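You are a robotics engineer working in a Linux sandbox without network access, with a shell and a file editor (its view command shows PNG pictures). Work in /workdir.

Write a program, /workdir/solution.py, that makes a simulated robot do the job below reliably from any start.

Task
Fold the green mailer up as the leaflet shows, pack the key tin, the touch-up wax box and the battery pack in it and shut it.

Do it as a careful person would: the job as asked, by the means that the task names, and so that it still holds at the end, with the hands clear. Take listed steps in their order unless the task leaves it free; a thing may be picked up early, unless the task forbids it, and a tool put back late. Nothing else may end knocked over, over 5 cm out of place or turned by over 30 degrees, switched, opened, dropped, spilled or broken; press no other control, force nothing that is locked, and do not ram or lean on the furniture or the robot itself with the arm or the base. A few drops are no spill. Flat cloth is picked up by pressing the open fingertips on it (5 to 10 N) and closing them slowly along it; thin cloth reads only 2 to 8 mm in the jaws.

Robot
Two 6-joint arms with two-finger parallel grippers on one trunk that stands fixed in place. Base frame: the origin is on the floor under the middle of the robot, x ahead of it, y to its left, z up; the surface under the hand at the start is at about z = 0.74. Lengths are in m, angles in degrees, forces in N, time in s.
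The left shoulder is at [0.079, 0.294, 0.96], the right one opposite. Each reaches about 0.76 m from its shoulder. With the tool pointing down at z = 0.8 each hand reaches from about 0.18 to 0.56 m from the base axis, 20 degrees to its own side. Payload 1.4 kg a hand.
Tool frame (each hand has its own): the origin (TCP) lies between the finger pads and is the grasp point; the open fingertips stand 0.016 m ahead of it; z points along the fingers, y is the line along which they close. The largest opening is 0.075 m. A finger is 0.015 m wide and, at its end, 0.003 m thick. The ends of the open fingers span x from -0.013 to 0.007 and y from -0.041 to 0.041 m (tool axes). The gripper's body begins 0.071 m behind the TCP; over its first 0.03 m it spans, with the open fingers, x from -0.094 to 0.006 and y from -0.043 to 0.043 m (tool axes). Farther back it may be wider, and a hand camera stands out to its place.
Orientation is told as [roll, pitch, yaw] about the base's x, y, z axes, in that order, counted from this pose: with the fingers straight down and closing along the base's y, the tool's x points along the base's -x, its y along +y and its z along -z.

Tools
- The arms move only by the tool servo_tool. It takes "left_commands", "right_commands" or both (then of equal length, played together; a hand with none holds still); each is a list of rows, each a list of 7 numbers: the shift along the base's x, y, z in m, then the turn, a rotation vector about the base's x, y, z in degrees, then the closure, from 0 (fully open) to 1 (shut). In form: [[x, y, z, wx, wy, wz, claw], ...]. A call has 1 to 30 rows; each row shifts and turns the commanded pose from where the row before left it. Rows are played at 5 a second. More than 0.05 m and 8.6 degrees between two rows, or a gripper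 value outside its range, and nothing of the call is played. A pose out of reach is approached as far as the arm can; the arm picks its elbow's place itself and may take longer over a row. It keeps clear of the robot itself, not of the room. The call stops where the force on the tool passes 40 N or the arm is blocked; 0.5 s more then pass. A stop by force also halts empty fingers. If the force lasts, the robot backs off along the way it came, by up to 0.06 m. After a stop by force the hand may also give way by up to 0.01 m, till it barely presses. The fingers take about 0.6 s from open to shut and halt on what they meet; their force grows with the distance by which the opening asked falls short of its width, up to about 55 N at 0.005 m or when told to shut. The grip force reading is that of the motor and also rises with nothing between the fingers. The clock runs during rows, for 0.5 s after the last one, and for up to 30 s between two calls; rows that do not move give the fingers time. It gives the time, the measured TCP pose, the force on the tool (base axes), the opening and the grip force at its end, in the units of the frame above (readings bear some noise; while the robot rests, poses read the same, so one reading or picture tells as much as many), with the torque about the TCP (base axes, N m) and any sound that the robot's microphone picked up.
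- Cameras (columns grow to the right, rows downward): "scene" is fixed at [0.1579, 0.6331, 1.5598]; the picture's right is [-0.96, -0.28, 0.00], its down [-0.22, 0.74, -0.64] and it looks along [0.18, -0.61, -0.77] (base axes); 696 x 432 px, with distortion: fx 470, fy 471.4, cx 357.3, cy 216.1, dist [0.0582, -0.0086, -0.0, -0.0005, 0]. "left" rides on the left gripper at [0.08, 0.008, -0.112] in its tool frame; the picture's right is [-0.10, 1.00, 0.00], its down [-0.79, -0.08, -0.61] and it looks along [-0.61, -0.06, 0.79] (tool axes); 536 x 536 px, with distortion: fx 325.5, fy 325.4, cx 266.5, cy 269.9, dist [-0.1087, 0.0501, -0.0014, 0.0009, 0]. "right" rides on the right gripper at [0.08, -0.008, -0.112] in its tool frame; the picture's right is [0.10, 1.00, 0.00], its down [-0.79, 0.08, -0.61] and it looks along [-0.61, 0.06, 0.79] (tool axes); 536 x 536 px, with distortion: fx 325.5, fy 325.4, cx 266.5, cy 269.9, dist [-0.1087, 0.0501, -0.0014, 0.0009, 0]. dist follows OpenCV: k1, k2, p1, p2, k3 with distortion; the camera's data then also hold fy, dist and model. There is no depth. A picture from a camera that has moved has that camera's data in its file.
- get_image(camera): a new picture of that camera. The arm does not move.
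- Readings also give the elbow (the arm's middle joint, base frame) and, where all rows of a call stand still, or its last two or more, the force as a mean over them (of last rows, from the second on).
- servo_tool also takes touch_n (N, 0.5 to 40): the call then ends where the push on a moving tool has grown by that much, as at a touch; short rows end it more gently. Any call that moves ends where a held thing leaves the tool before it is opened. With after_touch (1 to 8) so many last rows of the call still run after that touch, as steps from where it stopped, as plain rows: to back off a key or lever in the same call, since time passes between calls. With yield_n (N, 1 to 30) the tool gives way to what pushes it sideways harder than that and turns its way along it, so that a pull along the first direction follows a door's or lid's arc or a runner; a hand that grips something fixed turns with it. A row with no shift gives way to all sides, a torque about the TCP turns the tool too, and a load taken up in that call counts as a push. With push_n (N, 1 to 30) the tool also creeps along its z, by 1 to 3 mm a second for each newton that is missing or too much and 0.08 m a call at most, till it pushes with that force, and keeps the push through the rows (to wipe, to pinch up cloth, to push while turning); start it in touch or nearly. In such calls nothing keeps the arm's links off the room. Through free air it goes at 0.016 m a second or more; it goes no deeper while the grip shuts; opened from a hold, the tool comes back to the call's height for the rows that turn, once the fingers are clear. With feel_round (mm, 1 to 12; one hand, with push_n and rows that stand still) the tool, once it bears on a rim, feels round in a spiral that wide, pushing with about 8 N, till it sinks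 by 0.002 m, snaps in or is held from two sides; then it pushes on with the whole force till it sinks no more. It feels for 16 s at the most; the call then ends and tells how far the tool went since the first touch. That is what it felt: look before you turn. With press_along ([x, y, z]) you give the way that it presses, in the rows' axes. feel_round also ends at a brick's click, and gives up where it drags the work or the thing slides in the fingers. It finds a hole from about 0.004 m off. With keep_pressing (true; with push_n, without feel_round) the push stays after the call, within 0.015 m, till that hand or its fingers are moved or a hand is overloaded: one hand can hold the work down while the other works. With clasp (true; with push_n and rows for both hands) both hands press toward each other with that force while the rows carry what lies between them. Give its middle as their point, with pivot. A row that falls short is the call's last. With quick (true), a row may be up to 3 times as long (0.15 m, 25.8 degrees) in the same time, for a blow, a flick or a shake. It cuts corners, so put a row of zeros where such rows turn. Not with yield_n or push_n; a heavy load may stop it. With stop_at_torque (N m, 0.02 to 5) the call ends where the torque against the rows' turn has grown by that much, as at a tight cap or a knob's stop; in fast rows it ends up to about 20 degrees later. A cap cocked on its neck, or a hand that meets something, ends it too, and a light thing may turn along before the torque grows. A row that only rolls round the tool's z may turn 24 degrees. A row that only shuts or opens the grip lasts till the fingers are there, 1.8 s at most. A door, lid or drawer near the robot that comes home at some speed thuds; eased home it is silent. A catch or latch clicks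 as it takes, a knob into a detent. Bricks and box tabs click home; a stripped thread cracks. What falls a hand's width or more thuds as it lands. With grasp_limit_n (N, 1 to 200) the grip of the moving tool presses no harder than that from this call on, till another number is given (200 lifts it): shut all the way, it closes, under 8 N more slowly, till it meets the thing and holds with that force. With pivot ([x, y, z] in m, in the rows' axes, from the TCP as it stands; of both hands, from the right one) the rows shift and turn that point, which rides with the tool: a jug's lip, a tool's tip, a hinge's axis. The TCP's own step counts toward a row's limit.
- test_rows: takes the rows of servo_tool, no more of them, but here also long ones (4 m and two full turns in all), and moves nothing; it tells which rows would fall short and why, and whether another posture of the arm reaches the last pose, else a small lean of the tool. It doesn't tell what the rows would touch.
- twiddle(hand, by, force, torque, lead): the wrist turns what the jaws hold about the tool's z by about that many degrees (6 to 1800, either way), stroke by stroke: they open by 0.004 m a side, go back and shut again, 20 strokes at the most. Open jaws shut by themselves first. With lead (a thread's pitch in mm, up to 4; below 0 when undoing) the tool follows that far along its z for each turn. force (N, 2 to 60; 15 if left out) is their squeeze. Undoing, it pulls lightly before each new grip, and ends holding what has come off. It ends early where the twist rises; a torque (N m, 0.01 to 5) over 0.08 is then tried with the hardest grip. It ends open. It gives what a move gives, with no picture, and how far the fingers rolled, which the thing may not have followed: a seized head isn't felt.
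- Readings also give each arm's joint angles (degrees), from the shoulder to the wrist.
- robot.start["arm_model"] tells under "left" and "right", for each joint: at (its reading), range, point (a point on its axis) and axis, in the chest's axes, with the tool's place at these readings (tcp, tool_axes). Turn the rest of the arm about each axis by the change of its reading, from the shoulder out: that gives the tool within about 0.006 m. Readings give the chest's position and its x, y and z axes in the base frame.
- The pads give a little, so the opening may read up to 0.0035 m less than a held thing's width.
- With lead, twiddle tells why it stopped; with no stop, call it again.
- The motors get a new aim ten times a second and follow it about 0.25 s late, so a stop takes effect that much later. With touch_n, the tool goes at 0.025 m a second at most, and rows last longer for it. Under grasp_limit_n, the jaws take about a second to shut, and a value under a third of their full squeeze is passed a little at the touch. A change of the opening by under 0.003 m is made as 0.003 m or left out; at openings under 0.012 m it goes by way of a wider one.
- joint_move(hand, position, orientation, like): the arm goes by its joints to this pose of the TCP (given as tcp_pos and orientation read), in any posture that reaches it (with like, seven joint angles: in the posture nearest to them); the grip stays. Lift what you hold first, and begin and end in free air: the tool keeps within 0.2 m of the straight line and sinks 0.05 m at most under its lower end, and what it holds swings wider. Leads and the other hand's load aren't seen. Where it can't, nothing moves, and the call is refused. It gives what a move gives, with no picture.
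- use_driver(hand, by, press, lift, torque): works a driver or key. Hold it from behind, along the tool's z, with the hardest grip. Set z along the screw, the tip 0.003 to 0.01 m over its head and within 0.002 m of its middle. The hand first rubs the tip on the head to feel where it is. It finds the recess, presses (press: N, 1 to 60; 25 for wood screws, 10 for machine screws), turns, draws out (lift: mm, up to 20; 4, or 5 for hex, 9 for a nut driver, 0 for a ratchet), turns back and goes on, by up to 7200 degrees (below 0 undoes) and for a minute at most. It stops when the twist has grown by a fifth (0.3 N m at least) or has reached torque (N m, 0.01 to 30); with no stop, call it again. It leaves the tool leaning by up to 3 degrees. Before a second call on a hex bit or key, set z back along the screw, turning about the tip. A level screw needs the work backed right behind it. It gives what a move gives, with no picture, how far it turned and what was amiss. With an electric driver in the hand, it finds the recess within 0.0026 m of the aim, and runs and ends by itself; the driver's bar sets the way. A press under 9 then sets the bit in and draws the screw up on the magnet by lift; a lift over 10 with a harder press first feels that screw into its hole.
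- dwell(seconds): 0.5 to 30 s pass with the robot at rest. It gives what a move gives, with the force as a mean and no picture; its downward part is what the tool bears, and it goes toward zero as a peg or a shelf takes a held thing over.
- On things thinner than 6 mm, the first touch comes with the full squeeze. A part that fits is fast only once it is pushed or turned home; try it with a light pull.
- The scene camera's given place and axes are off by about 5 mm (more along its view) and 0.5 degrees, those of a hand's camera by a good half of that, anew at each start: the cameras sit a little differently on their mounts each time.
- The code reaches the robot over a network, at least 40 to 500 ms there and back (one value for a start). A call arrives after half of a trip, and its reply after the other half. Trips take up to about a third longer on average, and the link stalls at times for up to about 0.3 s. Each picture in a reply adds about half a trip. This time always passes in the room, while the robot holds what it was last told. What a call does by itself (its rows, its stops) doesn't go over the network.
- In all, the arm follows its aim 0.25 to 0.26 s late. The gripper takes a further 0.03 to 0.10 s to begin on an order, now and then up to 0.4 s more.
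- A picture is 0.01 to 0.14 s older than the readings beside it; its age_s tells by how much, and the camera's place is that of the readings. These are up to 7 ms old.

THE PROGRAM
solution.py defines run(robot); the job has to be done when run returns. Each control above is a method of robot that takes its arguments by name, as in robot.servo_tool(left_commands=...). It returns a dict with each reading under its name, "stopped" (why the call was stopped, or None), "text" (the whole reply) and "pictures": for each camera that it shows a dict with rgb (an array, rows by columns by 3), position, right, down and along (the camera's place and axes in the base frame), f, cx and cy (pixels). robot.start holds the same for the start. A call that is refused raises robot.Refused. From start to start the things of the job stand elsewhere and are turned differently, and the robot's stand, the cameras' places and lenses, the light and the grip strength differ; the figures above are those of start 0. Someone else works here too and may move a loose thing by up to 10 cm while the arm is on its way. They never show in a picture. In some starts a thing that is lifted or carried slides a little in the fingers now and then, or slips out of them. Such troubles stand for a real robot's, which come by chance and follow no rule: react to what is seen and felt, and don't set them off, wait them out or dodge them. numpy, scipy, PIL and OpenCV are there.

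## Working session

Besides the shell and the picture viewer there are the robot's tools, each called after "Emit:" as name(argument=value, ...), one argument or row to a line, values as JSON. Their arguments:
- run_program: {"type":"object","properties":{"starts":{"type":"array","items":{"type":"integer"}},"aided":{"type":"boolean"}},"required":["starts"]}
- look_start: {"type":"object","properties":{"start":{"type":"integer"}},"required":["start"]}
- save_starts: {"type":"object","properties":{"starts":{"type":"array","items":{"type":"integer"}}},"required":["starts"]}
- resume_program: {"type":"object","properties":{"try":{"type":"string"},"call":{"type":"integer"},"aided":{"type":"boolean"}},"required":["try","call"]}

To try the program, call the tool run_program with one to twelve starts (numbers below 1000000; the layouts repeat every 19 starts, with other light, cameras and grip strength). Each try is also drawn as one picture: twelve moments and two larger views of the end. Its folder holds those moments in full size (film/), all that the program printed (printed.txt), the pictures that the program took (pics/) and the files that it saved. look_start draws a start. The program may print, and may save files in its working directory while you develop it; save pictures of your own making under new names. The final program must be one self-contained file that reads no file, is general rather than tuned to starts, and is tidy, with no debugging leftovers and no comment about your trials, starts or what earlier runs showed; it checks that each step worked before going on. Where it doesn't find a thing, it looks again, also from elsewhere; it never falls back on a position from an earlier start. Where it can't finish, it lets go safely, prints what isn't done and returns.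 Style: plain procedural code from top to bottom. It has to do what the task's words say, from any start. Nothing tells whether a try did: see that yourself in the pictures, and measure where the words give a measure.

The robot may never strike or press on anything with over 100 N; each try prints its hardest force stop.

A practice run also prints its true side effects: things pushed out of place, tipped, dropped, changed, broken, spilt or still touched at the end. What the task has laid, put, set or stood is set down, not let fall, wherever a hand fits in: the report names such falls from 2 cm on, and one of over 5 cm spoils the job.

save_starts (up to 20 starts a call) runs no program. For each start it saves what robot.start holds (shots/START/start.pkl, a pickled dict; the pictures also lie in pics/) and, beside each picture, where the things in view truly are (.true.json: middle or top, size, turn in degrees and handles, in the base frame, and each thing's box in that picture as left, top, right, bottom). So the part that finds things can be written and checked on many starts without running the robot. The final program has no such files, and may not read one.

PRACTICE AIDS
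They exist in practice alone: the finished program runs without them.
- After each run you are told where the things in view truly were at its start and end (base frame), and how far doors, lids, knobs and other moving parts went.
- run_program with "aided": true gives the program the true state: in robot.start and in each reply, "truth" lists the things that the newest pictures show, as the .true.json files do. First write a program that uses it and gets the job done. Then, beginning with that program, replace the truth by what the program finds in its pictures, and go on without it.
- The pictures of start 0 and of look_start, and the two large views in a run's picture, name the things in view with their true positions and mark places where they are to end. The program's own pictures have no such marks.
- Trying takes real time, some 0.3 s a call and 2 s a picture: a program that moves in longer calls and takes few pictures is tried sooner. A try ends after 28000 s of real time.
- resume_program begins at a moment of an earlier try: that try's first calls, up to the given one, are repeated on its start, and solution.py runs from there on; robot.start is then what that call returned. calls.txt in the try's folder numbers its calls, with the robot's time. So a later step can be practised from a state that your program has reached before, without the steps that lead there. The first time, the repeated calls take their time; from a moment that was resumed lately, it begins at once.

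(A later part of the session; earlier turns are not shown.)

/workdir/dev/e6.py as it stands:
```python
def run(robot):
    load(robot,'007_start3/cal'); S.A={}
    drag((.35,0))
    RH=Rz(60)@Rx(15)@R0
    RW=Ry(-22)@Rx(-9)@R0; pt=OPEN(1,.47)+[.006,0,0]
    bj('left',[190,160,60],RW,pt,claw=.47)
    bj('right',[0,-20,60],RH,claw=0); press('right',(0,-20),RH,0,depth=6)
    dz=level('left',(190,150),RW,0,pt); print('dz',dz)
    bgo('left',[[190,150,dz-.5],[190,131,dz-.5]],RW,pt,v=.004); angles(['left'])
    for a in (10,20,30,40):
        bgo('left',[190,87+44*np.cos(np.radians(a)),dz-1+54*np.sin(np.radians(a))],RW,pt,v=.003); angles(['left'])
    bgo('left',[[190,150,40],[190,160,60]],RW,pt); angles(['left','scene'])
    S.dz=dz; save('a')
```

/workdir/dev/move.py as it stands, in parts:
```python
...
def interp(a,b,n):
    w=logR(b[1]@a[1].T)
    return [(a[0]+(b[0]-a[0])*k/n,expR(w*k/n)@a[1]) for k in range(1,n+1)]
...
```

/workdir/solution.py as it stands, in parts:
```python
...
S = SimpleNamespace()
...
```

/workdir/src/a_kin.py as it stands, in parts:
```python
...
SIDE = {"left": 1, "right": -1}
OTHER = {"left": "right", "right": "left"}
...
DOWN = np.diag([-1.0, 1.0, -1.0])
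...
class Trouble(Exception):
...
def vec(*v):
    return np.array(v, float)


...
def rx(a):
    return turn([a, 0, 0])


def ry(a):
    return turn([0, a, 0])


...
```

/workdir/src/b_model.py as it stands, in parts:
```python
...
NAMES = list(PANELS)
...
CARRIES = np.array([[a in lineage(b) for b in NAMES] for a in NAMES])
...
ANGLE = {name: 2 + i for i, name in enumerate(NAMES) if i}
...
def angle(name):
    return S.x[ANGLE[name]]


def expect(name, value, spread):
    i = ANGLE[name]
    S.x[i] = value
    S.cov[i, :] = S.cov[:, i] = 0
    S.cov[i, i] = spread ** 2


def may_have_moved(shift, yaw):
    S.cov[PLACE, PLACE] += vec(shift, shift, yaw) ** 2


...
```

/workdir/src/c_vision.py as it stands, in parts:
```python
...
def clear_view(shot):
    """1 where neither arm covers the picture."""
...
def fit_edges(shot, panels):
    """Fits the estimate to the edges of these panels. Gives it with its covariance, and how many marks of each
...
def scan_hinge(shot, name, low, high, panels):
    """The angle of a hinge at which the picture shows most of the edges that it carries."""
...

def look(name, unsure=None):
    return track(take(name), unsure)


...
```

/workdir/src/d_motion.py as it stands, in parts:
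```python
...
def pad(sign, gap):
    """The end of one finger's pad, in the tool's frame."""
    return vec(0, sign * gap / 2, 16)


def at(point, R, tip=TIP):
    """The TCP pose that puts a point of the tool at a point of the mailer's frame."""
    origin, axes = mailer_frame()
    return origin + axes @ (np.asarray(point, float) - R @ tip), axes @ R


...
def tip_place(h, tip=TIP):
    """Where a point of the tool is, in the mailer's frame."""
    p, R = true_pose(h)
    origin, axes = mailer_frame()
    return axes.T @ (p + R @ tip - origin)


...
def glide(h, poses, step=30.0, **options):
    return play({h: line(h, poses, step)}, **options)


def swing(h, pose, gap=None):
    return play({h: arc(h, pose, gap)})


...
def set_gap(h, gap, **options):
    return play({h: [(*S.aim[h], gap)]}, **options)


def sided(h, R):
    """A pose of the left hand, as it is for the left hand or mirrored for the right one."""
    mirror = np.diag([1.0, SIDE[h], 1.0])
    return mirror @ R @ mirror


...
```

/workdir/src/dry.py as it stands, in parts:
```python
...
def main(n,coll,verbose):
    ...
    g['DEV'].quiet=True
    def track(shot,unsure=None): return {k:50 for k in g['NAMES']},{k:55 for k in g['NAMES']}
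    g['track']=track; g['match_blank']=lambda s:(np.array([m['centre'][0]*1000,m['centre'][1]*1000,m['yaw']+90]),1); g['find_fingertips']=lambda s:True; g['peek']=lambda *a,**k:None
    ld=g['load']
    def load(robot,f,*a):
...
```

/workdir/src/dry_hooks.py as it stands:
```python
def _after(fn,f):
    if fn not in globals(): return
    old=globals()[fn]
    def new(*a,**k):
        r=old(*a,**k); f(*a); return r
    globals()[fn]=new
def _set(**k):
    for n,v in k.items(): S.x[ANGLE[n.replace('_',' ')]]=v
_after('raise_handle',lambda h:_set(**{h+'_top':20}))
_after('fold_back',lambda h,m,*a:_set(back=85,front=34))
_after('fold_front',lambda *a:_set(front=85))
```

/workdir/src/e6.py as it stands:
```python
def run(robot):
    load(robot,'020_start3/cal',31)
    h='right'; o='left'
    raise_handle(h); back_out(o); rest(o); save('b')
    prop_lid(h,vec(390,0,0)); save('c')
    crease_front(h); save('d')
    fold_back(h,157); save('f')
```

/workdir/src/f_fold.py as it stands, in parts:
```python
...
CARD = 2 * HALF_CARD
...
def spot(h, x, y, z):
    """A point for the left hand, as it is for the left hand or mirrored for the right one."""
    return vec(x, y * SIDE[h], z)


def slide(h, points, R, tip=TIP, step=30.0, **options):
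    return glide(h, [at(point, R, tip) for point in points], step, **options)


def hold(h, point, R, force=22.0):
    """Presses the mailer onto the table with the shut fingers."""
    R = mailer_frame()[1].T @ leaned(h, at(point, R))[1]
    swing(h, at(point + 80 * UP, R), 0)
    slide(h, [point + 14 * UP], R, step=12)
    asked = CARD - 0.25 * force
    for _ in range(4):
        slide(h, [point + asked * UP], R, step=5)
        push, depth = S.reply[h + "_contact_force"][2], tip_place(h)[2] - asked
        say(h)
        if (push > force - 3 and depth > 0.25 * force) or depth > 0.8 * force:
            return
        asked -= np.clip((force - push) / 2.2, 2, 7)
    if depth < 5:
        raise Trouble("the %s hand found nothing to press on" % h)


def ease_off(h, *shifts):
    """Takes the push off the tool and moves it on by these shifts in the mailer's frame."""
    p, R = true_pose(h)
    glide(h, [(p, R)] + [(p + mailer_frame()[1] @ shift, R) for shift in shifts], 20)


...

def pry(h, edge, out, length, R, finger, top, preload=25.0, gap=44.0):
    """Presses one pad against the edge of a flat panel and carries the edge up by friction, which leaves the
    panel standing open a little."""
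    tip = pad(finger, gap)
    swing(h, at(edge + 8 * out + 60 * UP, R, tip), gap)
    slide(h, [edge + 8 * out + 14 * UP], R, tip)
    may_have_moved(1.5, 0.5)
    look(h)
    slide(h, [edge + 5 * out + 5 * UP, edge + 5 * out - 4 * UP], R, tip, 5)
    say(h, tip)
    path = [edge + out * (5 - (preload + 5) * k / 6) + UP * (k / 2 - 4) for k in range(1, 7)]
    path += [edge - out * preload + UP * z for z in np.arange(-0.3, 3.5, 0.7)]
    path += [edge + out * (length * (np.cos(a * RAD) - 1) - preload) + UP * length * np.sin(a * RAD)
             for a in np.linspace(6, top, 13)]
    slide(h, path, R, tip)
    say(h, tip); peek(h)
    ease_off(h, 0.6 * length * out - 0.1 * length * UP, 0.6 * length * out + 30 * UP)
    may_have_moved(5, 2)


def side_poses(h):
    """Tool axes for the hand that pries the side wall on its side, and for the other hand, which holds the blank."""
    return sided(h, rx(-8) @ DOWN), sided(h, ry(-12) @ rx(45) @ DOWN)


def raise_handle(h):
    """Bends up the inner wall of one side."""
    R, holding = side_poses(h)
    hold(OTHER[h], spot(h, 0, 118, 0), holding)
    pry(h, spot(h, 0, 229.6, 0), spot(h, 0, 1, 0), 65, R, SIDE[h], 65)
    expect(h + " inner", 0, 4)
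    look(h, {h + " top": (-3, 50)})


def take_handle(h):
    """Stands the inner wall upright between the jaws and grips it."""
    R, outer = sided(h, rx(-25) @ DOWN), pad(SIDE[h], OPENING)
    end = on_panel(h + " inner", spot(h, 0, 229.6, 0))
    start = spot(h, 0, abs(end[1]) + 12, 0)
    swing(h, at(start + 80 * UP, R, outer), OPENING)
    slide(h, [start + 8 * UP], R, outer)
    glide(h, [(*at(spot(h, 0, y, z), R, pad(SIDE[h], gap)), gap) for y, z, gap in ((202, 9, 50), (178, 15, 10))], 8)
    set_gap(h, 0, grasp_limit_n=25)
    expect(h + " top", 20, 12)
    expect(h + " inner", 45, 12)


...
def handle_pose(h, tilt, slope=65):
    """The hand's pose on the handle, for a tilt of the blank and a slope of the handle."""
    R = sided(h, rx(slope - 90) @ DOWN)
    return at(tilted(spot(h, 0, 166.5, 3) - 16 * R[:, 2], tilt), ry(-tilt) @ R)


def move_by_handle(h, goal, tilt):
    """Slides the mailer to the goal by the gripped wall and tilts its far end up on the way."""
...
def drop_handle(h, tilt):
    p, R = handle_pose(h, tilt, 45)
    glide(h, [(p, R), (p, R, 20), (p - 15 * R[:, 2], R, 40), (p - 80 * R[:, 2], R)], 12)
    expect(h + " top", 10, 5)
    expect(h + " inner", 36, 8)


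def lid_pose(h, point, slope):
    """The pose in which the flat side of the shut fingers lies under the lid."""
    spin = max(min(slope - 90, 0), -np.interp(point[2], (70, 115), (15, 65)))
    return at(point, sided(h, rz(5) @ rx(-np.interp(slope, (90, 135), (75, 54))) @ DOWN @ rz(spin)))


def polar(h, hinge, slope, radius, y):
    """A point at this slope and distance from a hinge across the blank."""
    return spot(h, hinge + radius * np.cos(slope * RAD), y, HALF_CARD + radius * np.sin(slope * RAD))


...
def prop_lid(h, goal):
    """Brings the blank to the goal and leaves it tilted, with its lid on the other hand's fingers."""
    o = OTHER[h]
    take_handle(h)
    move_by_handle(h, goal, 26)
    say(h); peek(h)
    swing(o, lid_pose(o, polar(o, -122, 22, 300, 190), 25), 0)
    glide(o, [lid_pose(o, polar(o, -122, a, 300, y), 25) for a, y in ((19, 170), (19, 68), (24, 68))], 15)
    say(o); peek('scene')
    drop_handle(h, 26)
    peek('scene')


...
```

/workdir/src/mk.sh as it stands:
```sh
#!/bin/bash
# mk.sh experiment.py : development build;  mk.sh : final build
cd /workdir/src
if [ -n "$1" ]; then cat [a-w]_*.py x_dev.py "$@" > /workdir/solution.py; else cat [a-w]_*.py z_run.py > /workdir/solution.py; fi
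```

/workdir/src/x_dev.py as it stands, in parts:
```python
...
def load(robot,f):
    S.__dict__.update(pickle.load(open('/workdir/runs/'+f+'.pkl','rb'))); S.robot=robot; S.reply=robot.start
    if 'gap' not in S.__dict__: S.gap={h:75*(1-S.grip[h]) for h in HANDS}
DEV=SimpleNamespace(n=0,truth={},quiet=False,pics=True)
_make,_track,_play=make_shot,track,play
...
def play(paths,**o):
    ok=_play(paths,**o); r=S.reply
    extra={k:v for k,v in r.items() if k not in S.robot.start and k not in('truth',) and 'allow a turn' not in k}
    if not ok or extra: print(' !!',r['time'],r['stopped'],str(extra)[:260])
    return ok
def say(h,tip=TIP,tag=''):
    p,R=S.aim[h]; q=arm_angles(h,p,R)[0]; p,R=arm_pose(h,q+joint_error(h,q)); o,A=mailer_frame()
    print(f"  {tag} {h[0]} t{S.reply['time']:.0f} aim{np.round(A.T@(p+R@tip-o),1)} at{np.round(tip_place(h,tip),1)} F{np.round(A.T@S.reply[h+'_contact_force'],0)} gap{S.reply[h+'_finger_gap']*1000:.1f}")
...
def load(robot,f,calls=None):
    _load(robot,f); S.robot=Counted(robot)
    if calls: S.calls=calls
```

Emit:
resume_program(
  try="020_start3",
  call=31,
  aided=true,
)

```text
start 3: the program ran to its end; ended at 150 s after 66 calls; force stops 0; side effects: none; picture: runs/029_start3/film.png
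truly, at the start (base frame, m): green mailer middle [0.325, -0.006, 0.741], turned -79.0 degrees; key tin middle [0.537, 0.262, 0.748], turned -125.0 degrees; green mailer inside top [0.329, -0.005, 0.743], turned -79.0 degrees; touch-up wax box middle [0.478, -0.2, 0.748], turned 99.0 degrees; battery pack middle [0.559, -0.153, 0.749], turned -157.0 degrees; green mailer left back ear middle [0.39, 0.13, 0.741], turned to 0.0 degrees (shut 90.0, open 0.0); green mailer left wall top middle [0.294, 0.156, 0.741], turned to 0.0 degrees (shut 90.0, open 0.0); green mailer left inner wall middle [0.287, 0.19, 0.741], turned to 0.0 degrees (shut 90.0, open 0.0); green mailer left outer wall middle [0.3, 0.122, 0.741], turned to -0.0 degrees (shut 90.0, open 0.0); green mailer left lid wing middle [0.481, 0.136, 0.741], turned to 0.0 degrees (shut 90.0, open 0.0); green mailer left front ear middle [0.215, 0.096, 0.741], turned to -0.0 degrees (shut 90.0, open 0.0); green mailer back wall middle [0.414, 0.011, 0.741], turned to -0.0 degrees (shut 90.0, open 0.0); green mailer lid middle [0.501, 0.028, 0.741], turned to -0.0 degrees (shut 90.0, open 0.0); green mailer front wall middle [0.236, -0.023, 0.741], turned to 0.0 degrees (shut 90.0, open 0.0); green mailer tuck flap middle [0.585, 0.044, 0.741], turned to -0.0 degrees (shut 90.0, open 0.0); green mailer right back ear middle [0.435, -0.108, 0.741], turned to 0.0 degrees (shut 90.0, open 0.0)
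truly, at the end (base frame, m): green mailer middle [0.364, 0.022, 0.741], turned -89.0 degrees; key tin middle [0.537, 0.262, 0.748], turned -125.0 degrees; green mailer inside top [0.368, 0.022, 0.743], turned -89.0 degrees; touch-up wax box middle [0.478, -0.2, 0.748], turned 99.0 degrees; battery pack middle [0.559, -0.153, 0.749], turned -157.0 degrees; hammer arrester middle [0.32, 0.564, 0.779], turned -90.0 degrees; green mailer left inner wall middle [0.36, 0.221, 0.743], turned to 0.5 degrees (shut 90.0, open 0.0); green mailer right inner wall middle [0.367, -0.173, 0.758], turned to 28.3 degrees (shut 90.0, open 0.0); green mailer left wall top middle [0.361, 0.187, 0.742], turned to 0.6 degrees (shut 90.0, open 0.0); green mailer right wall top middle [0.367, -0.143, 0.742], turned to 3.8 degrees (shut 90.0, open 0.0); green mailer left outer wall middle [0.362, 0.152, 0.742], turned to 0.2 degrees (shut 90.0, open 0.0); green mailer left front ear middle [0.273, 0.141, 0.742], turned to 0.7 degrees (shut 90.0, open 0.0); green mailer right outer wall middle [0.366, -0.108, 0.742], turned to 0.0 degrees (shut 90.0, open 0.0); green mailer right front ear middle [0.277, -0.101, 0.742], turned to 0.0 degrees (shut 90.0, open 0.0); green mailer left back ear middle [0.451, 0.145, 0.742], turned to 1.1 degrees (shut 90.0, open 0.0); green mailer right back ear middle [0.455, -0.098, 0.742], turned to 0.0 degrees (shut 90.0, open 0.0)
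truly, parts that move: green mailer left back ear turns from 90 (shut) to 0 (open) degrees: 0 at the start, 0 to 1.2 on the way, 1.1 at the end; green mailer left wall top turns from 90 (shut) to 0 (open) degrees: 0 at the start, 0 to 0.7 on the way, 0.6 at the end; green mailer left inner wall turns from 90 (shut) to 0 (open) degrees: 0 at the start, 0 to 0.5 on the way, 0.5 at the end; green mailer left outer wall turns from 90 (shut) to 0 (open) degrees: -0 at the start, -0 to 0.4 on the way, 0.2 at the end; green mailer left lid wing turns from 90 (shut) to 0 (open) degrees: 0 at the start, -1.7 to 1.2 on the way, 1.2 at the end; green mailer left front ear turns from 90 (shut) to 0 (open) degrees: -0 at the start, -0 to 0.7 on the way, 0.7 at the end; green mailer back wall turns from 90 (shut) to 0 (open) degrees: -0 at the start, -3.5 to -0 on the way, 0 at the end; green mailer lid turns from 90 (shut) to 0 (open) degrees: -0 at the start, -2.6 to 0.1 on the way, -0 at the end
.7 call 46
 !! 78.5 None {'left_mean force': [1.22, 0.24, -0.61], 'right_mean force': [1.83, -1.9, 10.84]}
   r t81 aim[ -20.  -173.3   69.2] at[ -26.  -172.2   68.2] F[ 4. -1. -0.] gap2.5
  TRUE  [0.361, 0.015, 0.775] -86.0 18 front=4 Rinn=53 Rtop=11
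   l t89 aim[152.1  68.  123.4] at[151.9  69.2 120.2] F[ 0. -0. -3.] gap0.0
  TRUE  [0.364, 0.011, 0.77] -87.0 15 back=-4 Lwin=-2 lid=-3 Rinn=51 Rout=5 Rtop=11
  TRUE  [0.36, 0.02, 0.742] -89.0 0 Rinn=28 Rtop=4
SAVED c t 92.5 call 57
   r t100 aim[-92.  -30.   -2.7] at[-92.3 -30.3   4.9] F[-6. -2. 22.] gap0.0
  TRUE  [0.361, 0.02, 0.742] -89.0 0 Rinn=28 Rtop=4
   l t105 aim[-34.4  68.  235.1] at[-33.7  68.1 236.2] F[ 5.  2. -1.] gap0.0
  TRUE  [0.361, 0.02, 0.742] -89.0 0 Rinn=28 Rtop=4
  TRUE  [0.361, 0.02, 0.742] -89.0 0 Rinn=28 Rtop=4
SAVED d t 111.0 call 67
   r t116 aim[-30.  -50.   -2.7] at[-26.9 -51.7   5.1] F[-10.  -6.  27.] gap0.0
 #3 r t116 84/148 d[ 23.2 -17.7  -0.8] box[367.  16.  -0.] T[363 21 1] front=1 back=-4/0 lid=5/-0 Lwin=2 Rtop=10/4 Rinn=36/28
 #4 s t116 90/153 d[-3.2 -2.1  0.3] box[364.  14.   0.] T[363 21 1] front=-1 back=-1 lid=2/-0 Rtop=10/4 Rinn=36/28
SAVED e t 116.1 call 72
   l t119 aim[115.9  66.4 113.7] at[116.3  65.8 112.6] F[ 6.  1. -3.] gap0.0
  TRUE  [0.363, 0.022, 0.741] -89.0 0 Rtop=4
   l t121 aim[ 85.1  66.5 117.4] at[ 87.8  66.2 117.3] F[ 4.  1. -4.] gap0.0
  TRUE  [0.363, 0.022, 0.741] -89.0 0 Rtop=4
   l t123 aim[ 54.3  66.2 113.5] at[ 55.3  66.7 114.8] F[ 4.  2. -2.] gap0.0
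  TRUE  [0.364, 0.022, 0.741] -89.0 0 Rinn=28 Rtop=4
   l t124 aim[ 29.   65.4 108.3] at[ 29.8  65.  110.1] F[ 4.  0. -2.] gap0.0
  TRUE  [0.364, 0.022, 0.741] -89.0 0 Rinn=28 Rtop=4
   l t126 aim[ 3.8 66.4 97.7] at[  4.2  67.2 100.1] F[-4. -1.  1.] gap0.0
  TRUE  [0.364, 0.022, 0.741] -89.0 0 Rinn=28 Rtop=4
   l t134 aim[-9.5 59.5 82.7] at[-10.7  59.9  83.7] F[ 4.  0. -2.] gap0.0
  TRUE  [0.364, 0.022, 0.741] -89.0 0 Rtop=4
   l t136 aim[-14.5  59.5  73.2] at[-15.5  59.4  75.4] F[ 3.  1. -1.] gap0.0
  TRUE  [0.364, 0.022, 0.741] -89.0 0 Rtop=4
   l t137 aim[-20.1  60.1  60.4] at[-21.4  60.2  63. ] F[-1.  0.  1.] gap0.0
  TRUE  [0.364, 0.022, 0.741] -89.0 0 
   l t138 aim[-23.2  59.9  48.4] at[-23.2  59.7  50.5] F[0. 1. 2.] gap0.0
  TRUE  [0.364, 0.022, 0.741] -89.0 0 
   l t140 aim[-26.6  60.2  37.4] at[-25.8  58.8  39.8] F[-1.  0.  4.] gap0.0
  TRUE  [0.364, 0.022, 0.741] -89.0 0 
 #5 s t149 158/208 d[1.1 0.8 0.3] box[365.  14.   0.] T[364 22 1] back=-1 Rtop=8/4 Rinn=33/28
SAVED f t 149.3 call 97
```

```bash
cd /workdir; head -12 runs/029_start3/printed.txt | cut -c1-200; ls runs/029_start3/pics | grep png | tr '\n' ' '
```

```text
   l t51 aim[   0.  -118.    -2.7] at[   1.9 -125.9    7.5] F[-1.  3.  5.] gap0.0
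   l t52 aim[   0.  -118.    -9.7] at[   2.1 -131.     6.5] F[-1.  2.  8.] gap0.0
   l t54 aim[   0.  -118.   -15.9] at[   2.8 -134.1    5.8] F[-3.  6. 12.] gap0.0
 #1 r t57 57/91 d[4.6 2.8 0.6] box[324. -13.  10.] T[325 -8 11] 
   r t59 aim[  -0.  -234.6   -4. ] at[   0.9 -234.9   -0.7] F[-3.  0. 10.] gap44.0
   r t65 aim[  -0.  -167.1   58.9] at[   0.8 -185.1   59.7] F[ 0. -4.  6.] gap44.3
  TRUE  [0.325, -0.007, 0.741] -79.0 0 Rinn=61 Rtop=11
 #2 r t67 58/93 d[-0.3  0.   0.7] box[325. -13.  10.] T[325 -7 11] Rtop=29/3 Rinn=2/28
SAVED b t 72.7 call 46
 !! 78.5 None {'left_mean force': [1.22, 0.24, -0.61], 'right_mean force': [1.83, -1.9, 10.84]}
   r t81 aim[ -20.  -173.3   69.2] at[ -26.  -172.2   68.2] F[ 4. -1. -0.] gap2.5
  TRUE  [0.361, 0.015, 0.775] -86.0 18 front=4 Rinn=53 Rtop=11
050_right.png 055_right.png 057_right.png 067_right.png 071_scene.png 073_scene.png 078_right.png 079_scene.png 081_scene.png 085_scene.png 089_right.png 090_scene.png 092_scene.png 094_scene.png 096_scene.png 098_scene.png 100_scene.png 105_scene.png 107_scene.png 109_scene.png 111_scene.png 113_scene.png 117_scene.png 
```

View /workdir/runs/029_start3/film.png

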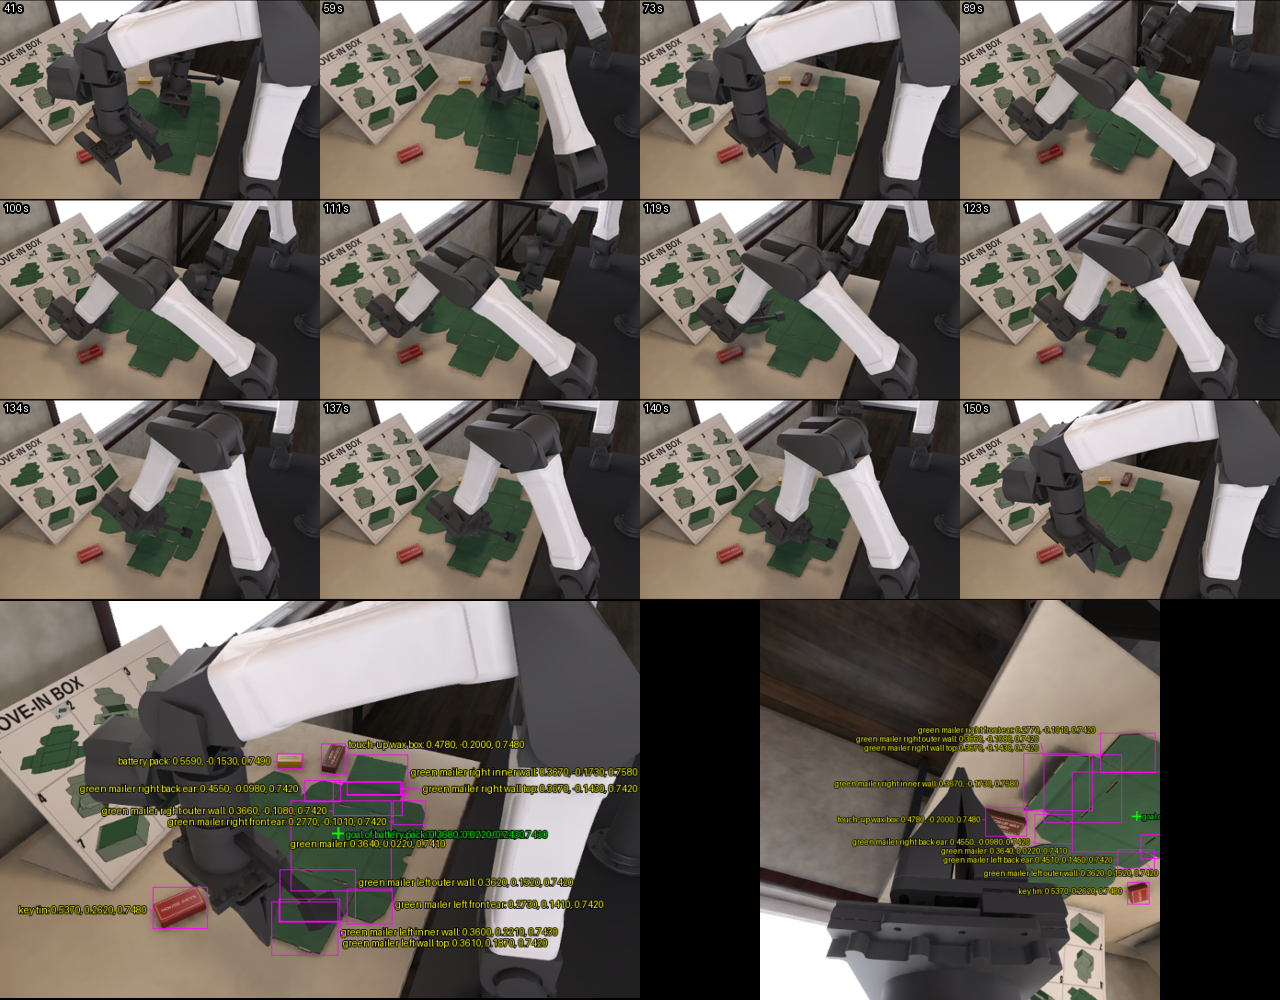

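```bash
cd /workdir/src; python3 - <<'E'
s=open('f_fold.py').read()
s=s.replace("sided(h, ry(-12) @ rx(45) @ DOWN)","sided(h, ry(-12) @ rx(24) @ DOWN)")
s=s.replace("start = spot(h, 0, abs(end[1]) + 12, 0)","start = spot(h, 22, abs(end[1]) + 12, 0)").replace("at(spot(h, 0, y, z), R, pad(SIDE[h], gap)), gap) for y, z, gap in ((202","at(spot(h, 22, y, z), R, pad(SIDE[h], gap)), gap) for y, z, gap in ((202")
s=s.replace("set_gap(h, 0, grasp_limit_n=25)","set_gap(h, 0, grasp_limit_n=200)").replace("spot(h, 0, 166.5, 3)","spot(h, 22, 166.5, 3)")
s=s.replace("move_by_handle(h, goal, 26)","move_by_handle(h, goal, 32)").replace("drop_handle(h, 26)","drop_handle(h, 32)")
s=s.replace("np.interp(point[2], (70, 115), (15, 65))","np.interp(point[2], (55, 115), (5, 65))")
s=s.replace('''    swing(o, lid_pose(o, polar(o, -122, 22, 300, 190), 25), 0)
    glide(o, [lid_pose(o, polar(o, -122, a, 300, y), 25) for a, y in ((19, 170), (19, 68), (24, 68))], 15)
''','''    swing(o, lid_pose(o, spot(o, 150, 190, 100), 90), 0)
    glide(o, [lid_pose(o, spot(o, x, y, z), 28) for x, y, z in ((150, 175, 55), (150, 68, 55), (135, 68, 115), (128, 68, 140))], 15)
''')
open('f_fold.py','w').write(s)
E
./mk.sh e6.py; python3 dry.py 3 -c
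```

```text
3 dry ok 99 48
   raise_handle>pry:786 l.body~r.f+:2 l.wrist~r.body:3
   pry>ease_off:764 l.body~r.f+:2 l.wrist~r.body:4
   >back_out:769 l.wrist~r.body:21
   >prop_lid:869 l.body/table:21
```

```bash
cd /workdir/src; python3 - <<'E'
s=open('f_fold.py').read()
s=s.replace("sided(h, ry(-12) @ rx(24) @ DOWN)","sided(h, ry(-20) @ rx(27) @ DOWN)")
s=s.replace("hold(OTHER[h], spot(h, 0, 118, 0), holding)\n    pry(h, spot(h, 0, 229.6, 0)","hold(OTHER[h], spot(h, -25, 116, 0), holding)\n    pry(h, spot(h, 4, 229.6, 0)").replace("preload=25.0, gap=44.0","preload=25.0, gap=36.0")
open('f_fold.py','w').write(s)
E
./mk.sh e6.py; python3 dry.py 3 -c
```

```text
3 dry ok 99 48
   raise_handle>hold:748 l.cam/plate:6
   raise_handle>hold:751 l.cam/plate:6
   raise_handle>pry:786 l.body~r.f+:7 l.wrist~r.body:10
   pry>ease_off:764 l.body~r.f+:7 l.wrist~r.body:21
   >back_out:769 l.cam/plate:2
   >prop_lid:869 l.body/table:21
```

```bash
cd /workdir/src; python3 - <<'E'
s=open('f_fold.py').read()
s=s.replace("sided(h, ry(-20) @ rx(27) @ DOWN)","sided(h, ry(-10) @ rx(40) @ DOWN)")
s=s.replace("hold(OTHER[h], spot(h, -25, 116, 0), holding)\n    pry(h, spot(h, 4, 229.6, 0)","hold(OTHER[h], spot(h, 0, 114, 0), holding, 16)\n    pry(h, spot(h, 0, 229.6, 0)")
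open('f_fold.py','w').write(s)
E
./mk.sh e6.py; python3 dry.py 3 -c
```

```text
3 dry ok 99 48
   raise_handle>hold:751 l.body/table:21
   >prop_lid:869 l.body/table:21
```

Emit:
resume_program(
  try="020_start3",
  call=31,
  aided=true,
)

```text
start 3: the program ran to its end; ended at 152 s after 68 calls; force stops 3, the hardest at 40 N; side effects: none; picture: runs/030_start3/film.png
truly, at the start (base frame, m): green mailer middle [0.325, -0.006, 0.741], turned -79.0 degrees; key tin middle [0.537, 0.262, 0.748], turned -125.0 degrees; green mailer inside top [0.329, -0.005, 0.743], turned -79.0 degrees; touch-up wax box middle [0.478, -0.2, 0.748], turned 99.0 degrees; battery pack middle [0.559, -0.153, 0.749], turned -157.0 degrees; green mailer left back ear middle [0.39, 0.13, 0.741], turned to 0.0 degrees (shut 90.0, open 0.0); green mailer left wall top middle [0.294, 0.156, 0.741], turned to 0.0 degrees (shut 90.0, open 0.0); green mailer left inner wall middle [0.287, 0.19, 0.741], turned to 0.0 degrees (shut 90.0, open 0.0); green mailer left outer wall middle [0.3, 0.122, 0.741], turned to -0.0 degrees (shut 90.0, open 0.0); green mailer left lid wing middle [0.481, 0.136, 0.741], turned to 0.0 degrees (shut 90.0, open 0.0); green mailer left front ear middle [0.215, 0.096, 0.741], turned to -0.0 degrees (shut 90.0, open 0.0); green mailer back wall middle [0.414, 0.011, 0.741], turned to -0.0 degrees (shut 90.0, open 0.0); green mailer lid middle [0.501, 0.028, 0.741], turned to -0.0 degrees (shut 90.0, open 0.0); green mailer front wall middle [0.236, -0.023, 0.741], turned to 0.0 degrees (shut 90.0, open 0.0); green mailer tuck flap middle [0.585, 0.044, 0.741], turned to -0.0 degrees (shut 90.0, open 0.0); green mailer right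 back ear middle [0.435, -0.108, 0.741], turned to 0.0 degrees (shut 90.0, open 0.0)
truly, at the end (base frame, m): green mailer middle [0.338, -0.014, 0.741], turned -78.0 degrees; key tin middle [0.537, 0.262, 0.748], turned -125.0 degrees; green mailer inside top [0.342, -0.013, 0.743], turned -78.0 degrees; touch-up wax box middle [0.478, -0.2, 0.748], turned 99.0 degrees; battery pack middle [0.559, -0.153, 0.749], turned -157.0 degrees; hammer arrester middle [0.32, 0.564, 0.779], turned -90.0 degrees; green mailer right inner wall middle [0.38, -0.209, 0.742], turned to -0.1 degrees (shut 90.0, open 0.0); green mailer right wall top middle [0.372, -0.175, 0.742], turned to 0.1 degrees (shut 90.0, open 0.0); green mailer left inner wall middle [0.296, 0.181, 0.742], turned to 0.0 degrees (shut 90.0, open 0.0); green mailer right front ear middle [0.276, -0.151, 0.742], turned to 0.0 degrees (shut 90.0, open 0.0); green mailer right outer wall middle [0.365, -0.141, 0.742], turned to 0.1 degrees (shut 90.0, open 0.0); green mailer left wall top middle [0.303, 0.147, 0.742], turned to 0.0 degrees (shut 90.0, open 0.0); green mailer left outer wall middle [0.31, 0.113, 0.742], turned to 0.0 degrees (shut 90.0, open 0.0); green mailer left back ear middle [0.399, 0.123, 0.742], turned to 0.0 degrees (shut 90.0, open 0.0); green mailer right back ear middle [0.45, -0.114, 0.742], turned to 0.0 degrees (shut 90.0, open 0.0); green mailer left front ear middle [0.225, 0.086, 0.742], turned to 0.2 degrees (shut 90.0, open 0.0)
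truly, parts that move: green mailer left back ear turns from 90 (shut) to 0 (open) degrees: 0 at the start, 0 to 0 on the way, 0 at the end; green mailer left wall top turns from 90 (shut) to 0 (open) degrees: 0 at the start, 0 to 0 on the way, 0 at the end; green mailer left inner wall turns from 90 (shut) to 0 (open) degrees: 0 at the start, 0 to 0 on the way, 0 at the end; green mailer left outer wall turns from 90 (shut) to 0 (open) degrees: -0 at the start, -0 to 0.1 on the way, 0 at the end; green mailer left lid wing turns from 90 (shut) to 0 (open) degrees: 0 at the start, 0 to 0.1 on the way, 0.1 at the end; green mailer left front ear turns from 90 (shut) to 0 (open) degrees: -0 at the start, -0 to 0.2 on the way, 0.2 at the end; green mailer back wall turns from 90 (shut) to 0 (open) degrees: -0 at the start, -0 to -0 on the way, 0 at the end; green mailer lid turns from 90 (shut) to 0 (open) degrees: -0 at the start, -0 to -0 on the way, -0 at the end
e readings are from after the stop); the commanded pose is now the measured one'}
   r t119 aim[-17.4 -46.3   6.9] at[-17.4 -46.3   6.9] F[-1.  1.  6.] gap0.0
 #3 r t119 18/166 d[-23.2  -7.4  -1.1] box[412.   7.  -1.] T[338 -14 12] front=0 back=-1 lid=8/-0 Lwin=8/0 Rtop=10/0 Rinn=36/-0
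 #4 s t119 11/134 d[0.  0.8 0.2] box[412.   8.  -1.] T[338 -14 12] lid=8/-0 Lwin=8/0 Rinn=36/-0
SAVED e t 119.3 call 74
 !! 121.8 None {'stops so far': '3, the hardest at 40 N'}
   l t122 aim[116.3  67.6 114.4] at[117.5  66.5 113.6] F[-7. -2.  2.] gap0.0
  TRUE  [0.338, -0.014, 0.741] -78.0 0 
 !! 123.7 None {'stops so far': '3, the hardest at 40 N'}
   l t124 aim[ 84.5  67.1 117.1] at[ 83.2  66.7 115.8] F[ 2. -0. -3.] gap0.0
  TRUE  [0.338, -0.014, 0.741] -78.0 0 
 !! 125.3 None {'stops so far': '3, the hardest at 40 N'}
   l t125 aim[ 58.4  66.5 114.5] at[ 57.7  65.9 113.6] F[ 5.  2. -2.] gap0.0
  TRUE  [0.338, -0.014, 0.741] -78.0 0 
 !! 127.2 None {'stops so far': '3, the hardest at 40 N'}
   l t127 aim[ 30.7  66.6 110.6] at[ 29.6  65.6 109.8] F[ 5.  2. -2.] gap0.0
  TRUE  [0.338, -0.014, 0.741] -78.0 0 
 !! 128.8 None {'stops so far': '3, the hardest at 40 N'}
   l t129 aim[  5.8  67.  100.2] at[ 4.9 64.9 99.1] F[-1.  1. -2.] gap0.0
  TRUE  [0.338, -0.014, 0.741] -78.0 0 
 !! 132.3 None {'stops so far': '3, the hardest at 40 N'}
 !! 135.0 None {'stops so far': '3, the hardest at 40 N'}
 !! 136.3 None {'stops so far': '3, the hardest at 40 N'}
   l t136 aim[-8.1 62.2 86. ] at[-8.8 60.4 85.9] F[ 5. -0. -2.] gap0.0
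  TRUE  [0.338, -0.014, 0.741] -78.0 0 
 !! 137.8 None {'stops so far': '3, the hardest at 40 N'}
   l t138 aim[-15.1  61.8  74.2] at[-13.8  58.5  76.2] F[-0. -0.  2.] gap0.0
  TRUE  [0.338, -0.014, 0.741] -78.0 0 
 !! 139.2 None {'stops so far': '3, the hardest at 40 N'}
   l t139 aim[-22.2  63.2  60.8] at[-21.8  61.3  61.1] F[-2.  1.  2.] gap0.0
  TRUE  [0.338, -0.014, 0.741] -78.0 0 
 !! 140.7 None {'stops so far': '3, the hardest at 40 N'}
   l t141 aim[-25.1  61.9  50.7] at[-25.8  59.5  52.3] F[1. 1. 2.] gap0.0
  TRUE  [0.338, -0.014, 0.741] -78.0 0 
 !! 142.1 None {'stops so far': '3, the hardest at 40 N'}
   l t142 aim[-25.9  62.4  37.9] at[-25.8  59.2  38.7] F[-0.  0.  3.] gap0.0
  TRUE  [0.338, -0.014, 0.741] -78.0 0 
 !! 148.2 None {'stops so far': '3, the hardest at 40 N'}
 !! 151.4 None {'stops so far': '3, the hardest at 40 N'}
 #5 s t151 11/157 d[ 6.7 -4.8 -0.4] box[419.   3.  -2.] T[338 -14 12] back=-7 Rtop=10/0 Rinn=36/-0
SAVED f t 151.4 call 99
```

```bash
cd /workdir; head -24 runs/030_start3/printed.txt | cut -c1-260; grep -n "at\[" runs/026_start3/printed.txt | head -12 | cut -c1-160
```

```text
   l t51 aim[   0.  -114.    -1.2] at[  -0.2 -118.4    6.6] F[-0.  3.  7.] gap0.0
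   l t52 aim[   0.  -114.    -5.5] at[   0.5 -122.3    6.1] F[-2.  5.  9.] gap0.0
   l t53 aim[   0.  -114.    -8.5] at[   0.5 -125.2    5.4] F[-1.  4. 11.] gap0.0
 #1 r t56 39/96 d[ 1.7  4.  -0.5] box[326. -14.  10.] T[327 -19 12] 
   r t58 aim[  -0.  -234.6   -4. ] at[   0.8 -233.9    0.8] F[ 2. -0. 13.] gap36.0
   r t64 aim[  -0.  -167.1   58.9] at[   0.5 -168.7   56.7] F[ 3. -0. -3.] gap36.0
  TRUE  [0.327, -0.019, 0.741] -78.0 0 
 #2 r t66 80/110 d[-1.8  9.9  0.4] box[326. -23.  11.] T[327 -19 12] Rtop=-4/0
SAVED b t 71.9 call 46
 !! 77.6 None {'left_mean force': [0.39, -0.29, -1.22], 'right_mean force': [3.0, 0.12, -1.0]}
   r t80 aim[  -9.1 -173.3   91.1] at[ -11.1 -173.2   89.8] F[ 3. -0. -1.] gap0.0
  TRUE  [0.327, -0.019, 0.742] -78.0 0 
   l t88 aim[128.  68. 140.] at[127.9  68.5 137.3] F[ 6.  0. -3.] gap0.0
  TRUE  [0.327, -0.019, 0.742] -78.0 0 
  TRUE  [0.327, -0.019, 0.742] -78.0 0 
SAVED c t 92.2 call 57
   r t99 aim[-92.  -30.   -2.7] at[-93.1 -32.1   3.2] F[-9. -3. 28.] gap0.0
  TRUE  [0.327, -0.019, 0.741] -78.0 0 
   l t104 aim[-34.4  68.  235.1] at[-33.2  69.  234.7] F[ 5.  0. -0.] gap0.0
  TRUE  [0.327, -0.019, 0.741] -78.0 0 
  TRUE  [0.327, -0.019, 0.742] -78.0 0 
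SAVED d t 110.7 call 67
 !! 116.1 stopped in row 4 (right hand): the force on the tool passed its limit at 40 N (the readings are from after the stop); the commanded pose is now the measured one {'stops so far': '1, the hardest at 40 N', 'stopped in row 4 (right hand)': 'the force on
   r t116 aim[-24.7 -49.6   7.6] at[-24.7 -49.6   7.6] F[-0.  0.  1.] gap0.0
1:   l t50 aim[   0.  -118.    -2.7] at[   1.9 -124.4    7.4] F[-2.  1.  7.] gap0.0
2:   l t52 aim[   0.  -118.    -9.7] at[   1.9 -128.8    6.3] F[-2.  3. 10.] gap0.0
3:   l t53 aim[   0.  -118.   -15.3] at[   2.7 -133.9    6. ] F[-2.  5. 11.] gap0.0
5:   r t58 aim[  -0.  -234.6   -4. ] at[   0.7 -234.2   -1. ] F[-3. -0.  8.] gap44.0
6:   r t64 aim[  -0.  -167.1   58.9] at[   1.2 -185.1   59.3] F[ 2. -5.  5.] gap44.3
10:   r t72 aim[  -0. -164.   16.] at[  -1.2 -166.5   15.1] F[-3. -1. -1.] gap2.5
14:   r t89 aim[190.  -40.   -2.7] at[190.  -38.5   4.7] F[-3. -2. 12.] gap0.0
15:   r t90 aim[190.  -40.   -7.2] at[189.4 -38.2   3.5] F[-1. -4. 17.] gap0.0
16:   r t90 aim[190.  -40.   -9.5] at[189.1 -38.5   2.5] F[-8. -7. 21.] gap0.0
18:   l t96 aim[191.  146.1  -4. ] at[190.5 147.3   0.2] F[-0. -0.  6.] gap44.3
19:   l t102 aim[191.   93.8  43.7] at[190.4 114.3  45.9] F[-8.  8.  5.] gap45.0
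23:   r t112 aim[-24.  -20.   -1.2] at[-24.9 -21.5   5. ] F[-6. -5. 20.] gap0.0
```

```bash
cd /workdir/src; cat > t5.py <<'E'
import glob,pickle,runpy,numpy as np,os
g=runpy.run_path('/workdir/solution.py'); 
D=[]
def add(aim,r):
    for h in g['HANDS']:
        qa=g['arm_angles'](h,*aim[h])[0]; q=g['arm_angles'](h,*g['read_pose'](r,h))[0]
        p,R,P,A=g['arm_chain'](h,q); F=np.array(r[h+'_contact_force']); T=np.array(r[h+'_ft_torque'])*1000
        tau=(np.cross(A,p-P)@F+A@T); D.append(np.r_[q-qa,tau])
for f in glob.glob('/workdir/runs/*/*.pkl'):
    b=os.path.basename(f)
    if b[0]=='o' and b[1].isdigit(): continue
    try: s=pickle.load(open(f,'rb'))
    except Exception: continue
    if isinstance(s,list):
        for a,r in s: add(a,r)
    elif isinstance(s,dict) and 'aim' in s and 'reply' in s and 'cov' in s: add(s['aim'],s['reply'])
D=np.array(D); print(len(D))
for j in range(6):
    a,b=np.polyfit(D[:,j],D[:,6+j],1); print(j,round(a),round(b),np.std(D[:,6+j]-a*D[:,j]-b).round(),D[:,j].std().round(2),np.abs(D[:,j]).max().round(2))
E
python3 t5.py; python3 - <<'E'
s=open('x_dev.py').read()
s=s.replace("ok=_play(paths,**o); r=S.reply","ok=_play(paths,**o); r=S.reply\n    if ok and DEV.pics: DEV.log.append((dict(S.aim),{k:v for k,v in r.items() if k not in('pictures','truth','text')})); pickle.dump(DEV.log,open('log.pkl','wb'))")
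s=s.replace("DEV=SimpleNamespace(","DEV=SimpleNamespace(log=[],")
s=s.replace("and 'allow a turn' not in k}","and 'allow a turn' not in k and 'mean force' not in k and 'so far' not in k and 'stopped in' not in k}").replace("r['stopped'],str(extra)[:260]","str(r['stopped'])[:70],str(extra)[:160]")
open('x_dev.py','w').write(s)
E
```

```text
48
0 18 43 455.0 0.3 0.86
1 2097 -269 992.0 0.37 1.32
2 -25 -187 801.0 0.47 1.16
3 352 -240 502.0 0.43 1.28
4 158 22 245.0 0.38 1.38
5 11 -18 67.0 0.41 1.26
```

```bash
cd /workdir/src; python3 - <<'E'
s=open('c_vision.py').read()
a=s.index('def track(shot'); b=s.index('def look(')
s=s[:a]+'''def fit_all(shot, unsure):
    sure = ~CARRIES[[NAMES.index(name) for name in unsure]].any(0)
    if unsure:
        before = S.x.copy()
        S.x = fit_edges(shot, sure)[0].copy()
        for k, (name, (low, high)) in enumerate(unsure.items()):
            later = CARRIES[[NAMES.index(n) for n in list(unsure)[k + 1:]]].any(0)
            value, score = scan_hinge(shot, name, low, high, ~later)
            if score > 4:
                before[ANGLE[name]] = value
            expect(name, before[ANGLE[name]], 3 if score > 4 else (high - low) / 4)
        S.x = before
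    return fit_edges(shot, np.ones(len(NAMES), bool))


def track(shot, unsure=None):
    """Brings the estimate up to date with a picture, also where the mailer has moved more than it should have.
    unsure gives hinges with the ranges to search them in. Tells how many marks of each panel were found and
    how many were to be seen."""
    shot.clear = clear_view(shot)
    x, cov, fits = S.x, S.cov, []
    for shift, yaw in ((0, 0), (10, 3), (30, 8)):
        S.x, S.cov = x.copy(), cov.copy()
        may_have_moved(shift, yaw)
        fit = fit_all(shot, unsure or {})
        fits.append((fit[2].sum() * 0.88 ** len(fits) - 4 * len(fits), fit))
        if shift and max(f[2].sum() / (f[3].sum() + 9) for _, f in fits) > 0.5:
            break
    S.x, S.cov, found, shown = max(fits, key=lambda entry: entry[0])[1]
    return dict(zip(NAMES, found)), dict(zip(NAMES, shown))


'''+s[b:]
open('c_vision.py','w').write(s)
s=open('f_fold.py').read()
a=s.index('    asked = CARD - 0.25'); b=s.index('def ease_off')
s=s[:a]+'''    asked = vec(*point[:2], CARD - 0.2 * force)
    for _ in range(5):
        slide(h, [asked], R, step=5)
        place = tip_place(h)
        push, depth = S.reply[h + "_contact_force"][2], place[2] - asked[2]
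        say(h)
        if (push > force - 3 and depth > 0.25 * force) or depth > 1.2 * force:
            break
        asked = asked - vec(*1.3 * (place - point)[:2], np.clip((force - push) / 2.2, 2, 6))
    if depth < 5:
        raise Trouble("the %s hand found nothing to press on" % h)
    may_have_moved(4, 1)


'''+s[b:]
s=s.replace('''    look(h, {h + " top": (-3, 50)})
''','''    look(h, {h + " top": (-3, 50)})
    if angle(h + " top") + angle(h + " inner") < 15:
        raise Trouble("no handle")
''')
open('f_fold.py','w').write(s)
E
cat t3.py | head -30; ./mk.sh e6.py; python3 dry.py 3 -c
```

```text
for f in ('a_kin','b_model','c_vision','d_motion','e_find'): exec(open(f+'.py').read())
import pickle
np.set_printoptions(precision=2,suppress=True,linewidth=190)
out=[];ims=[]
for i in range(19):
    st=pickle.load(open(f'/workdir/shots/{i}/start.pkl','rb')); begin_estimate(); S.reply=st
    for h in HANDS:
        shot=make_shot(st,h); p,R=arm_pose(h,shot.q[h]); camera=camera_of(shot,S.x); rays=[]
        lum=shot.rgb.sum(-1)
        for s in (1,-1):
            tip=p+R@[6,s*(shot.gap[h]/2+1.2),16]; pixel=project(shot,camera,tip)
            along=unit(pixel-project(shot,camera,tip-R@[0,1.5*s,5]))
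            a,b=np.meshgrid(np.arange(-26,18,.25),np.arange(-22,22,.25),indexing='ij'); window=pixel+a[...,None]*along+b[...,None]*vec(along[1],-along[0])
            e=sample(lum,window); card=np.median(e[-20:]); dark=np.percentile(e[:40],10)
            if card<dark*1.6: break
            lab=ndimage.label(e<(card+dark)/2)[0]; fin=lab==np.argmax(np.bincount(lab[0],minlength=2)[1:])+1
            if not fin.any() or a[fin].max()>16: break
            seen=window[fin&(a>a[fin].max()-2)].mean(0); sl=np.stack([project(shot,camera,tip+.1*e)-pixel for e in R.T],-1)*10
            rays.append((sl*[1,1,1],seen-pixel,s))
        if len(rays)==2:
            A=np.vstack([np.c_[r[0][:,:2],r[0][:,1]*r[2]] for r in rays]); b=np.r_[rays[0][1],rays[1][1]]
            z=np.linalg.lstsq(A,b,rcond=None)[0]; out.append(np.r_[z,np.abs(A@z-b).max(),shot.gap[h],SIDE[h]])
out=np.array(out); print(out[:,:4].T); g=out[out[:,3]<1]; print(len(g),np.median(g,0),g.mean(0),g.std(0))
3 Trouble('no handle') [('run', 994), ('raise_handle', 820)] raise Trouble("no handle")
   raise_handle>hold:764 l.body/table:18
```

```bash
cd /workdir/src; python3 - <<'E'
s=open('dry.py').read()
s=s.replace("    def track(shot,unsure=None): return","    def track(shot,unsure=None):\n        for k,(a,b) in (unsure or {}).items(): S.x[g['ANGLE'][k]]=(a+b)/2\n        return")
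open('dry.py','w').write(s)
E
python3 dry.py 3 -c
```

```text
3 dry ok 104 53
   raise_handle>hold:764 l.body/table:18
   >prop_lid:886 l.body/table:21
```

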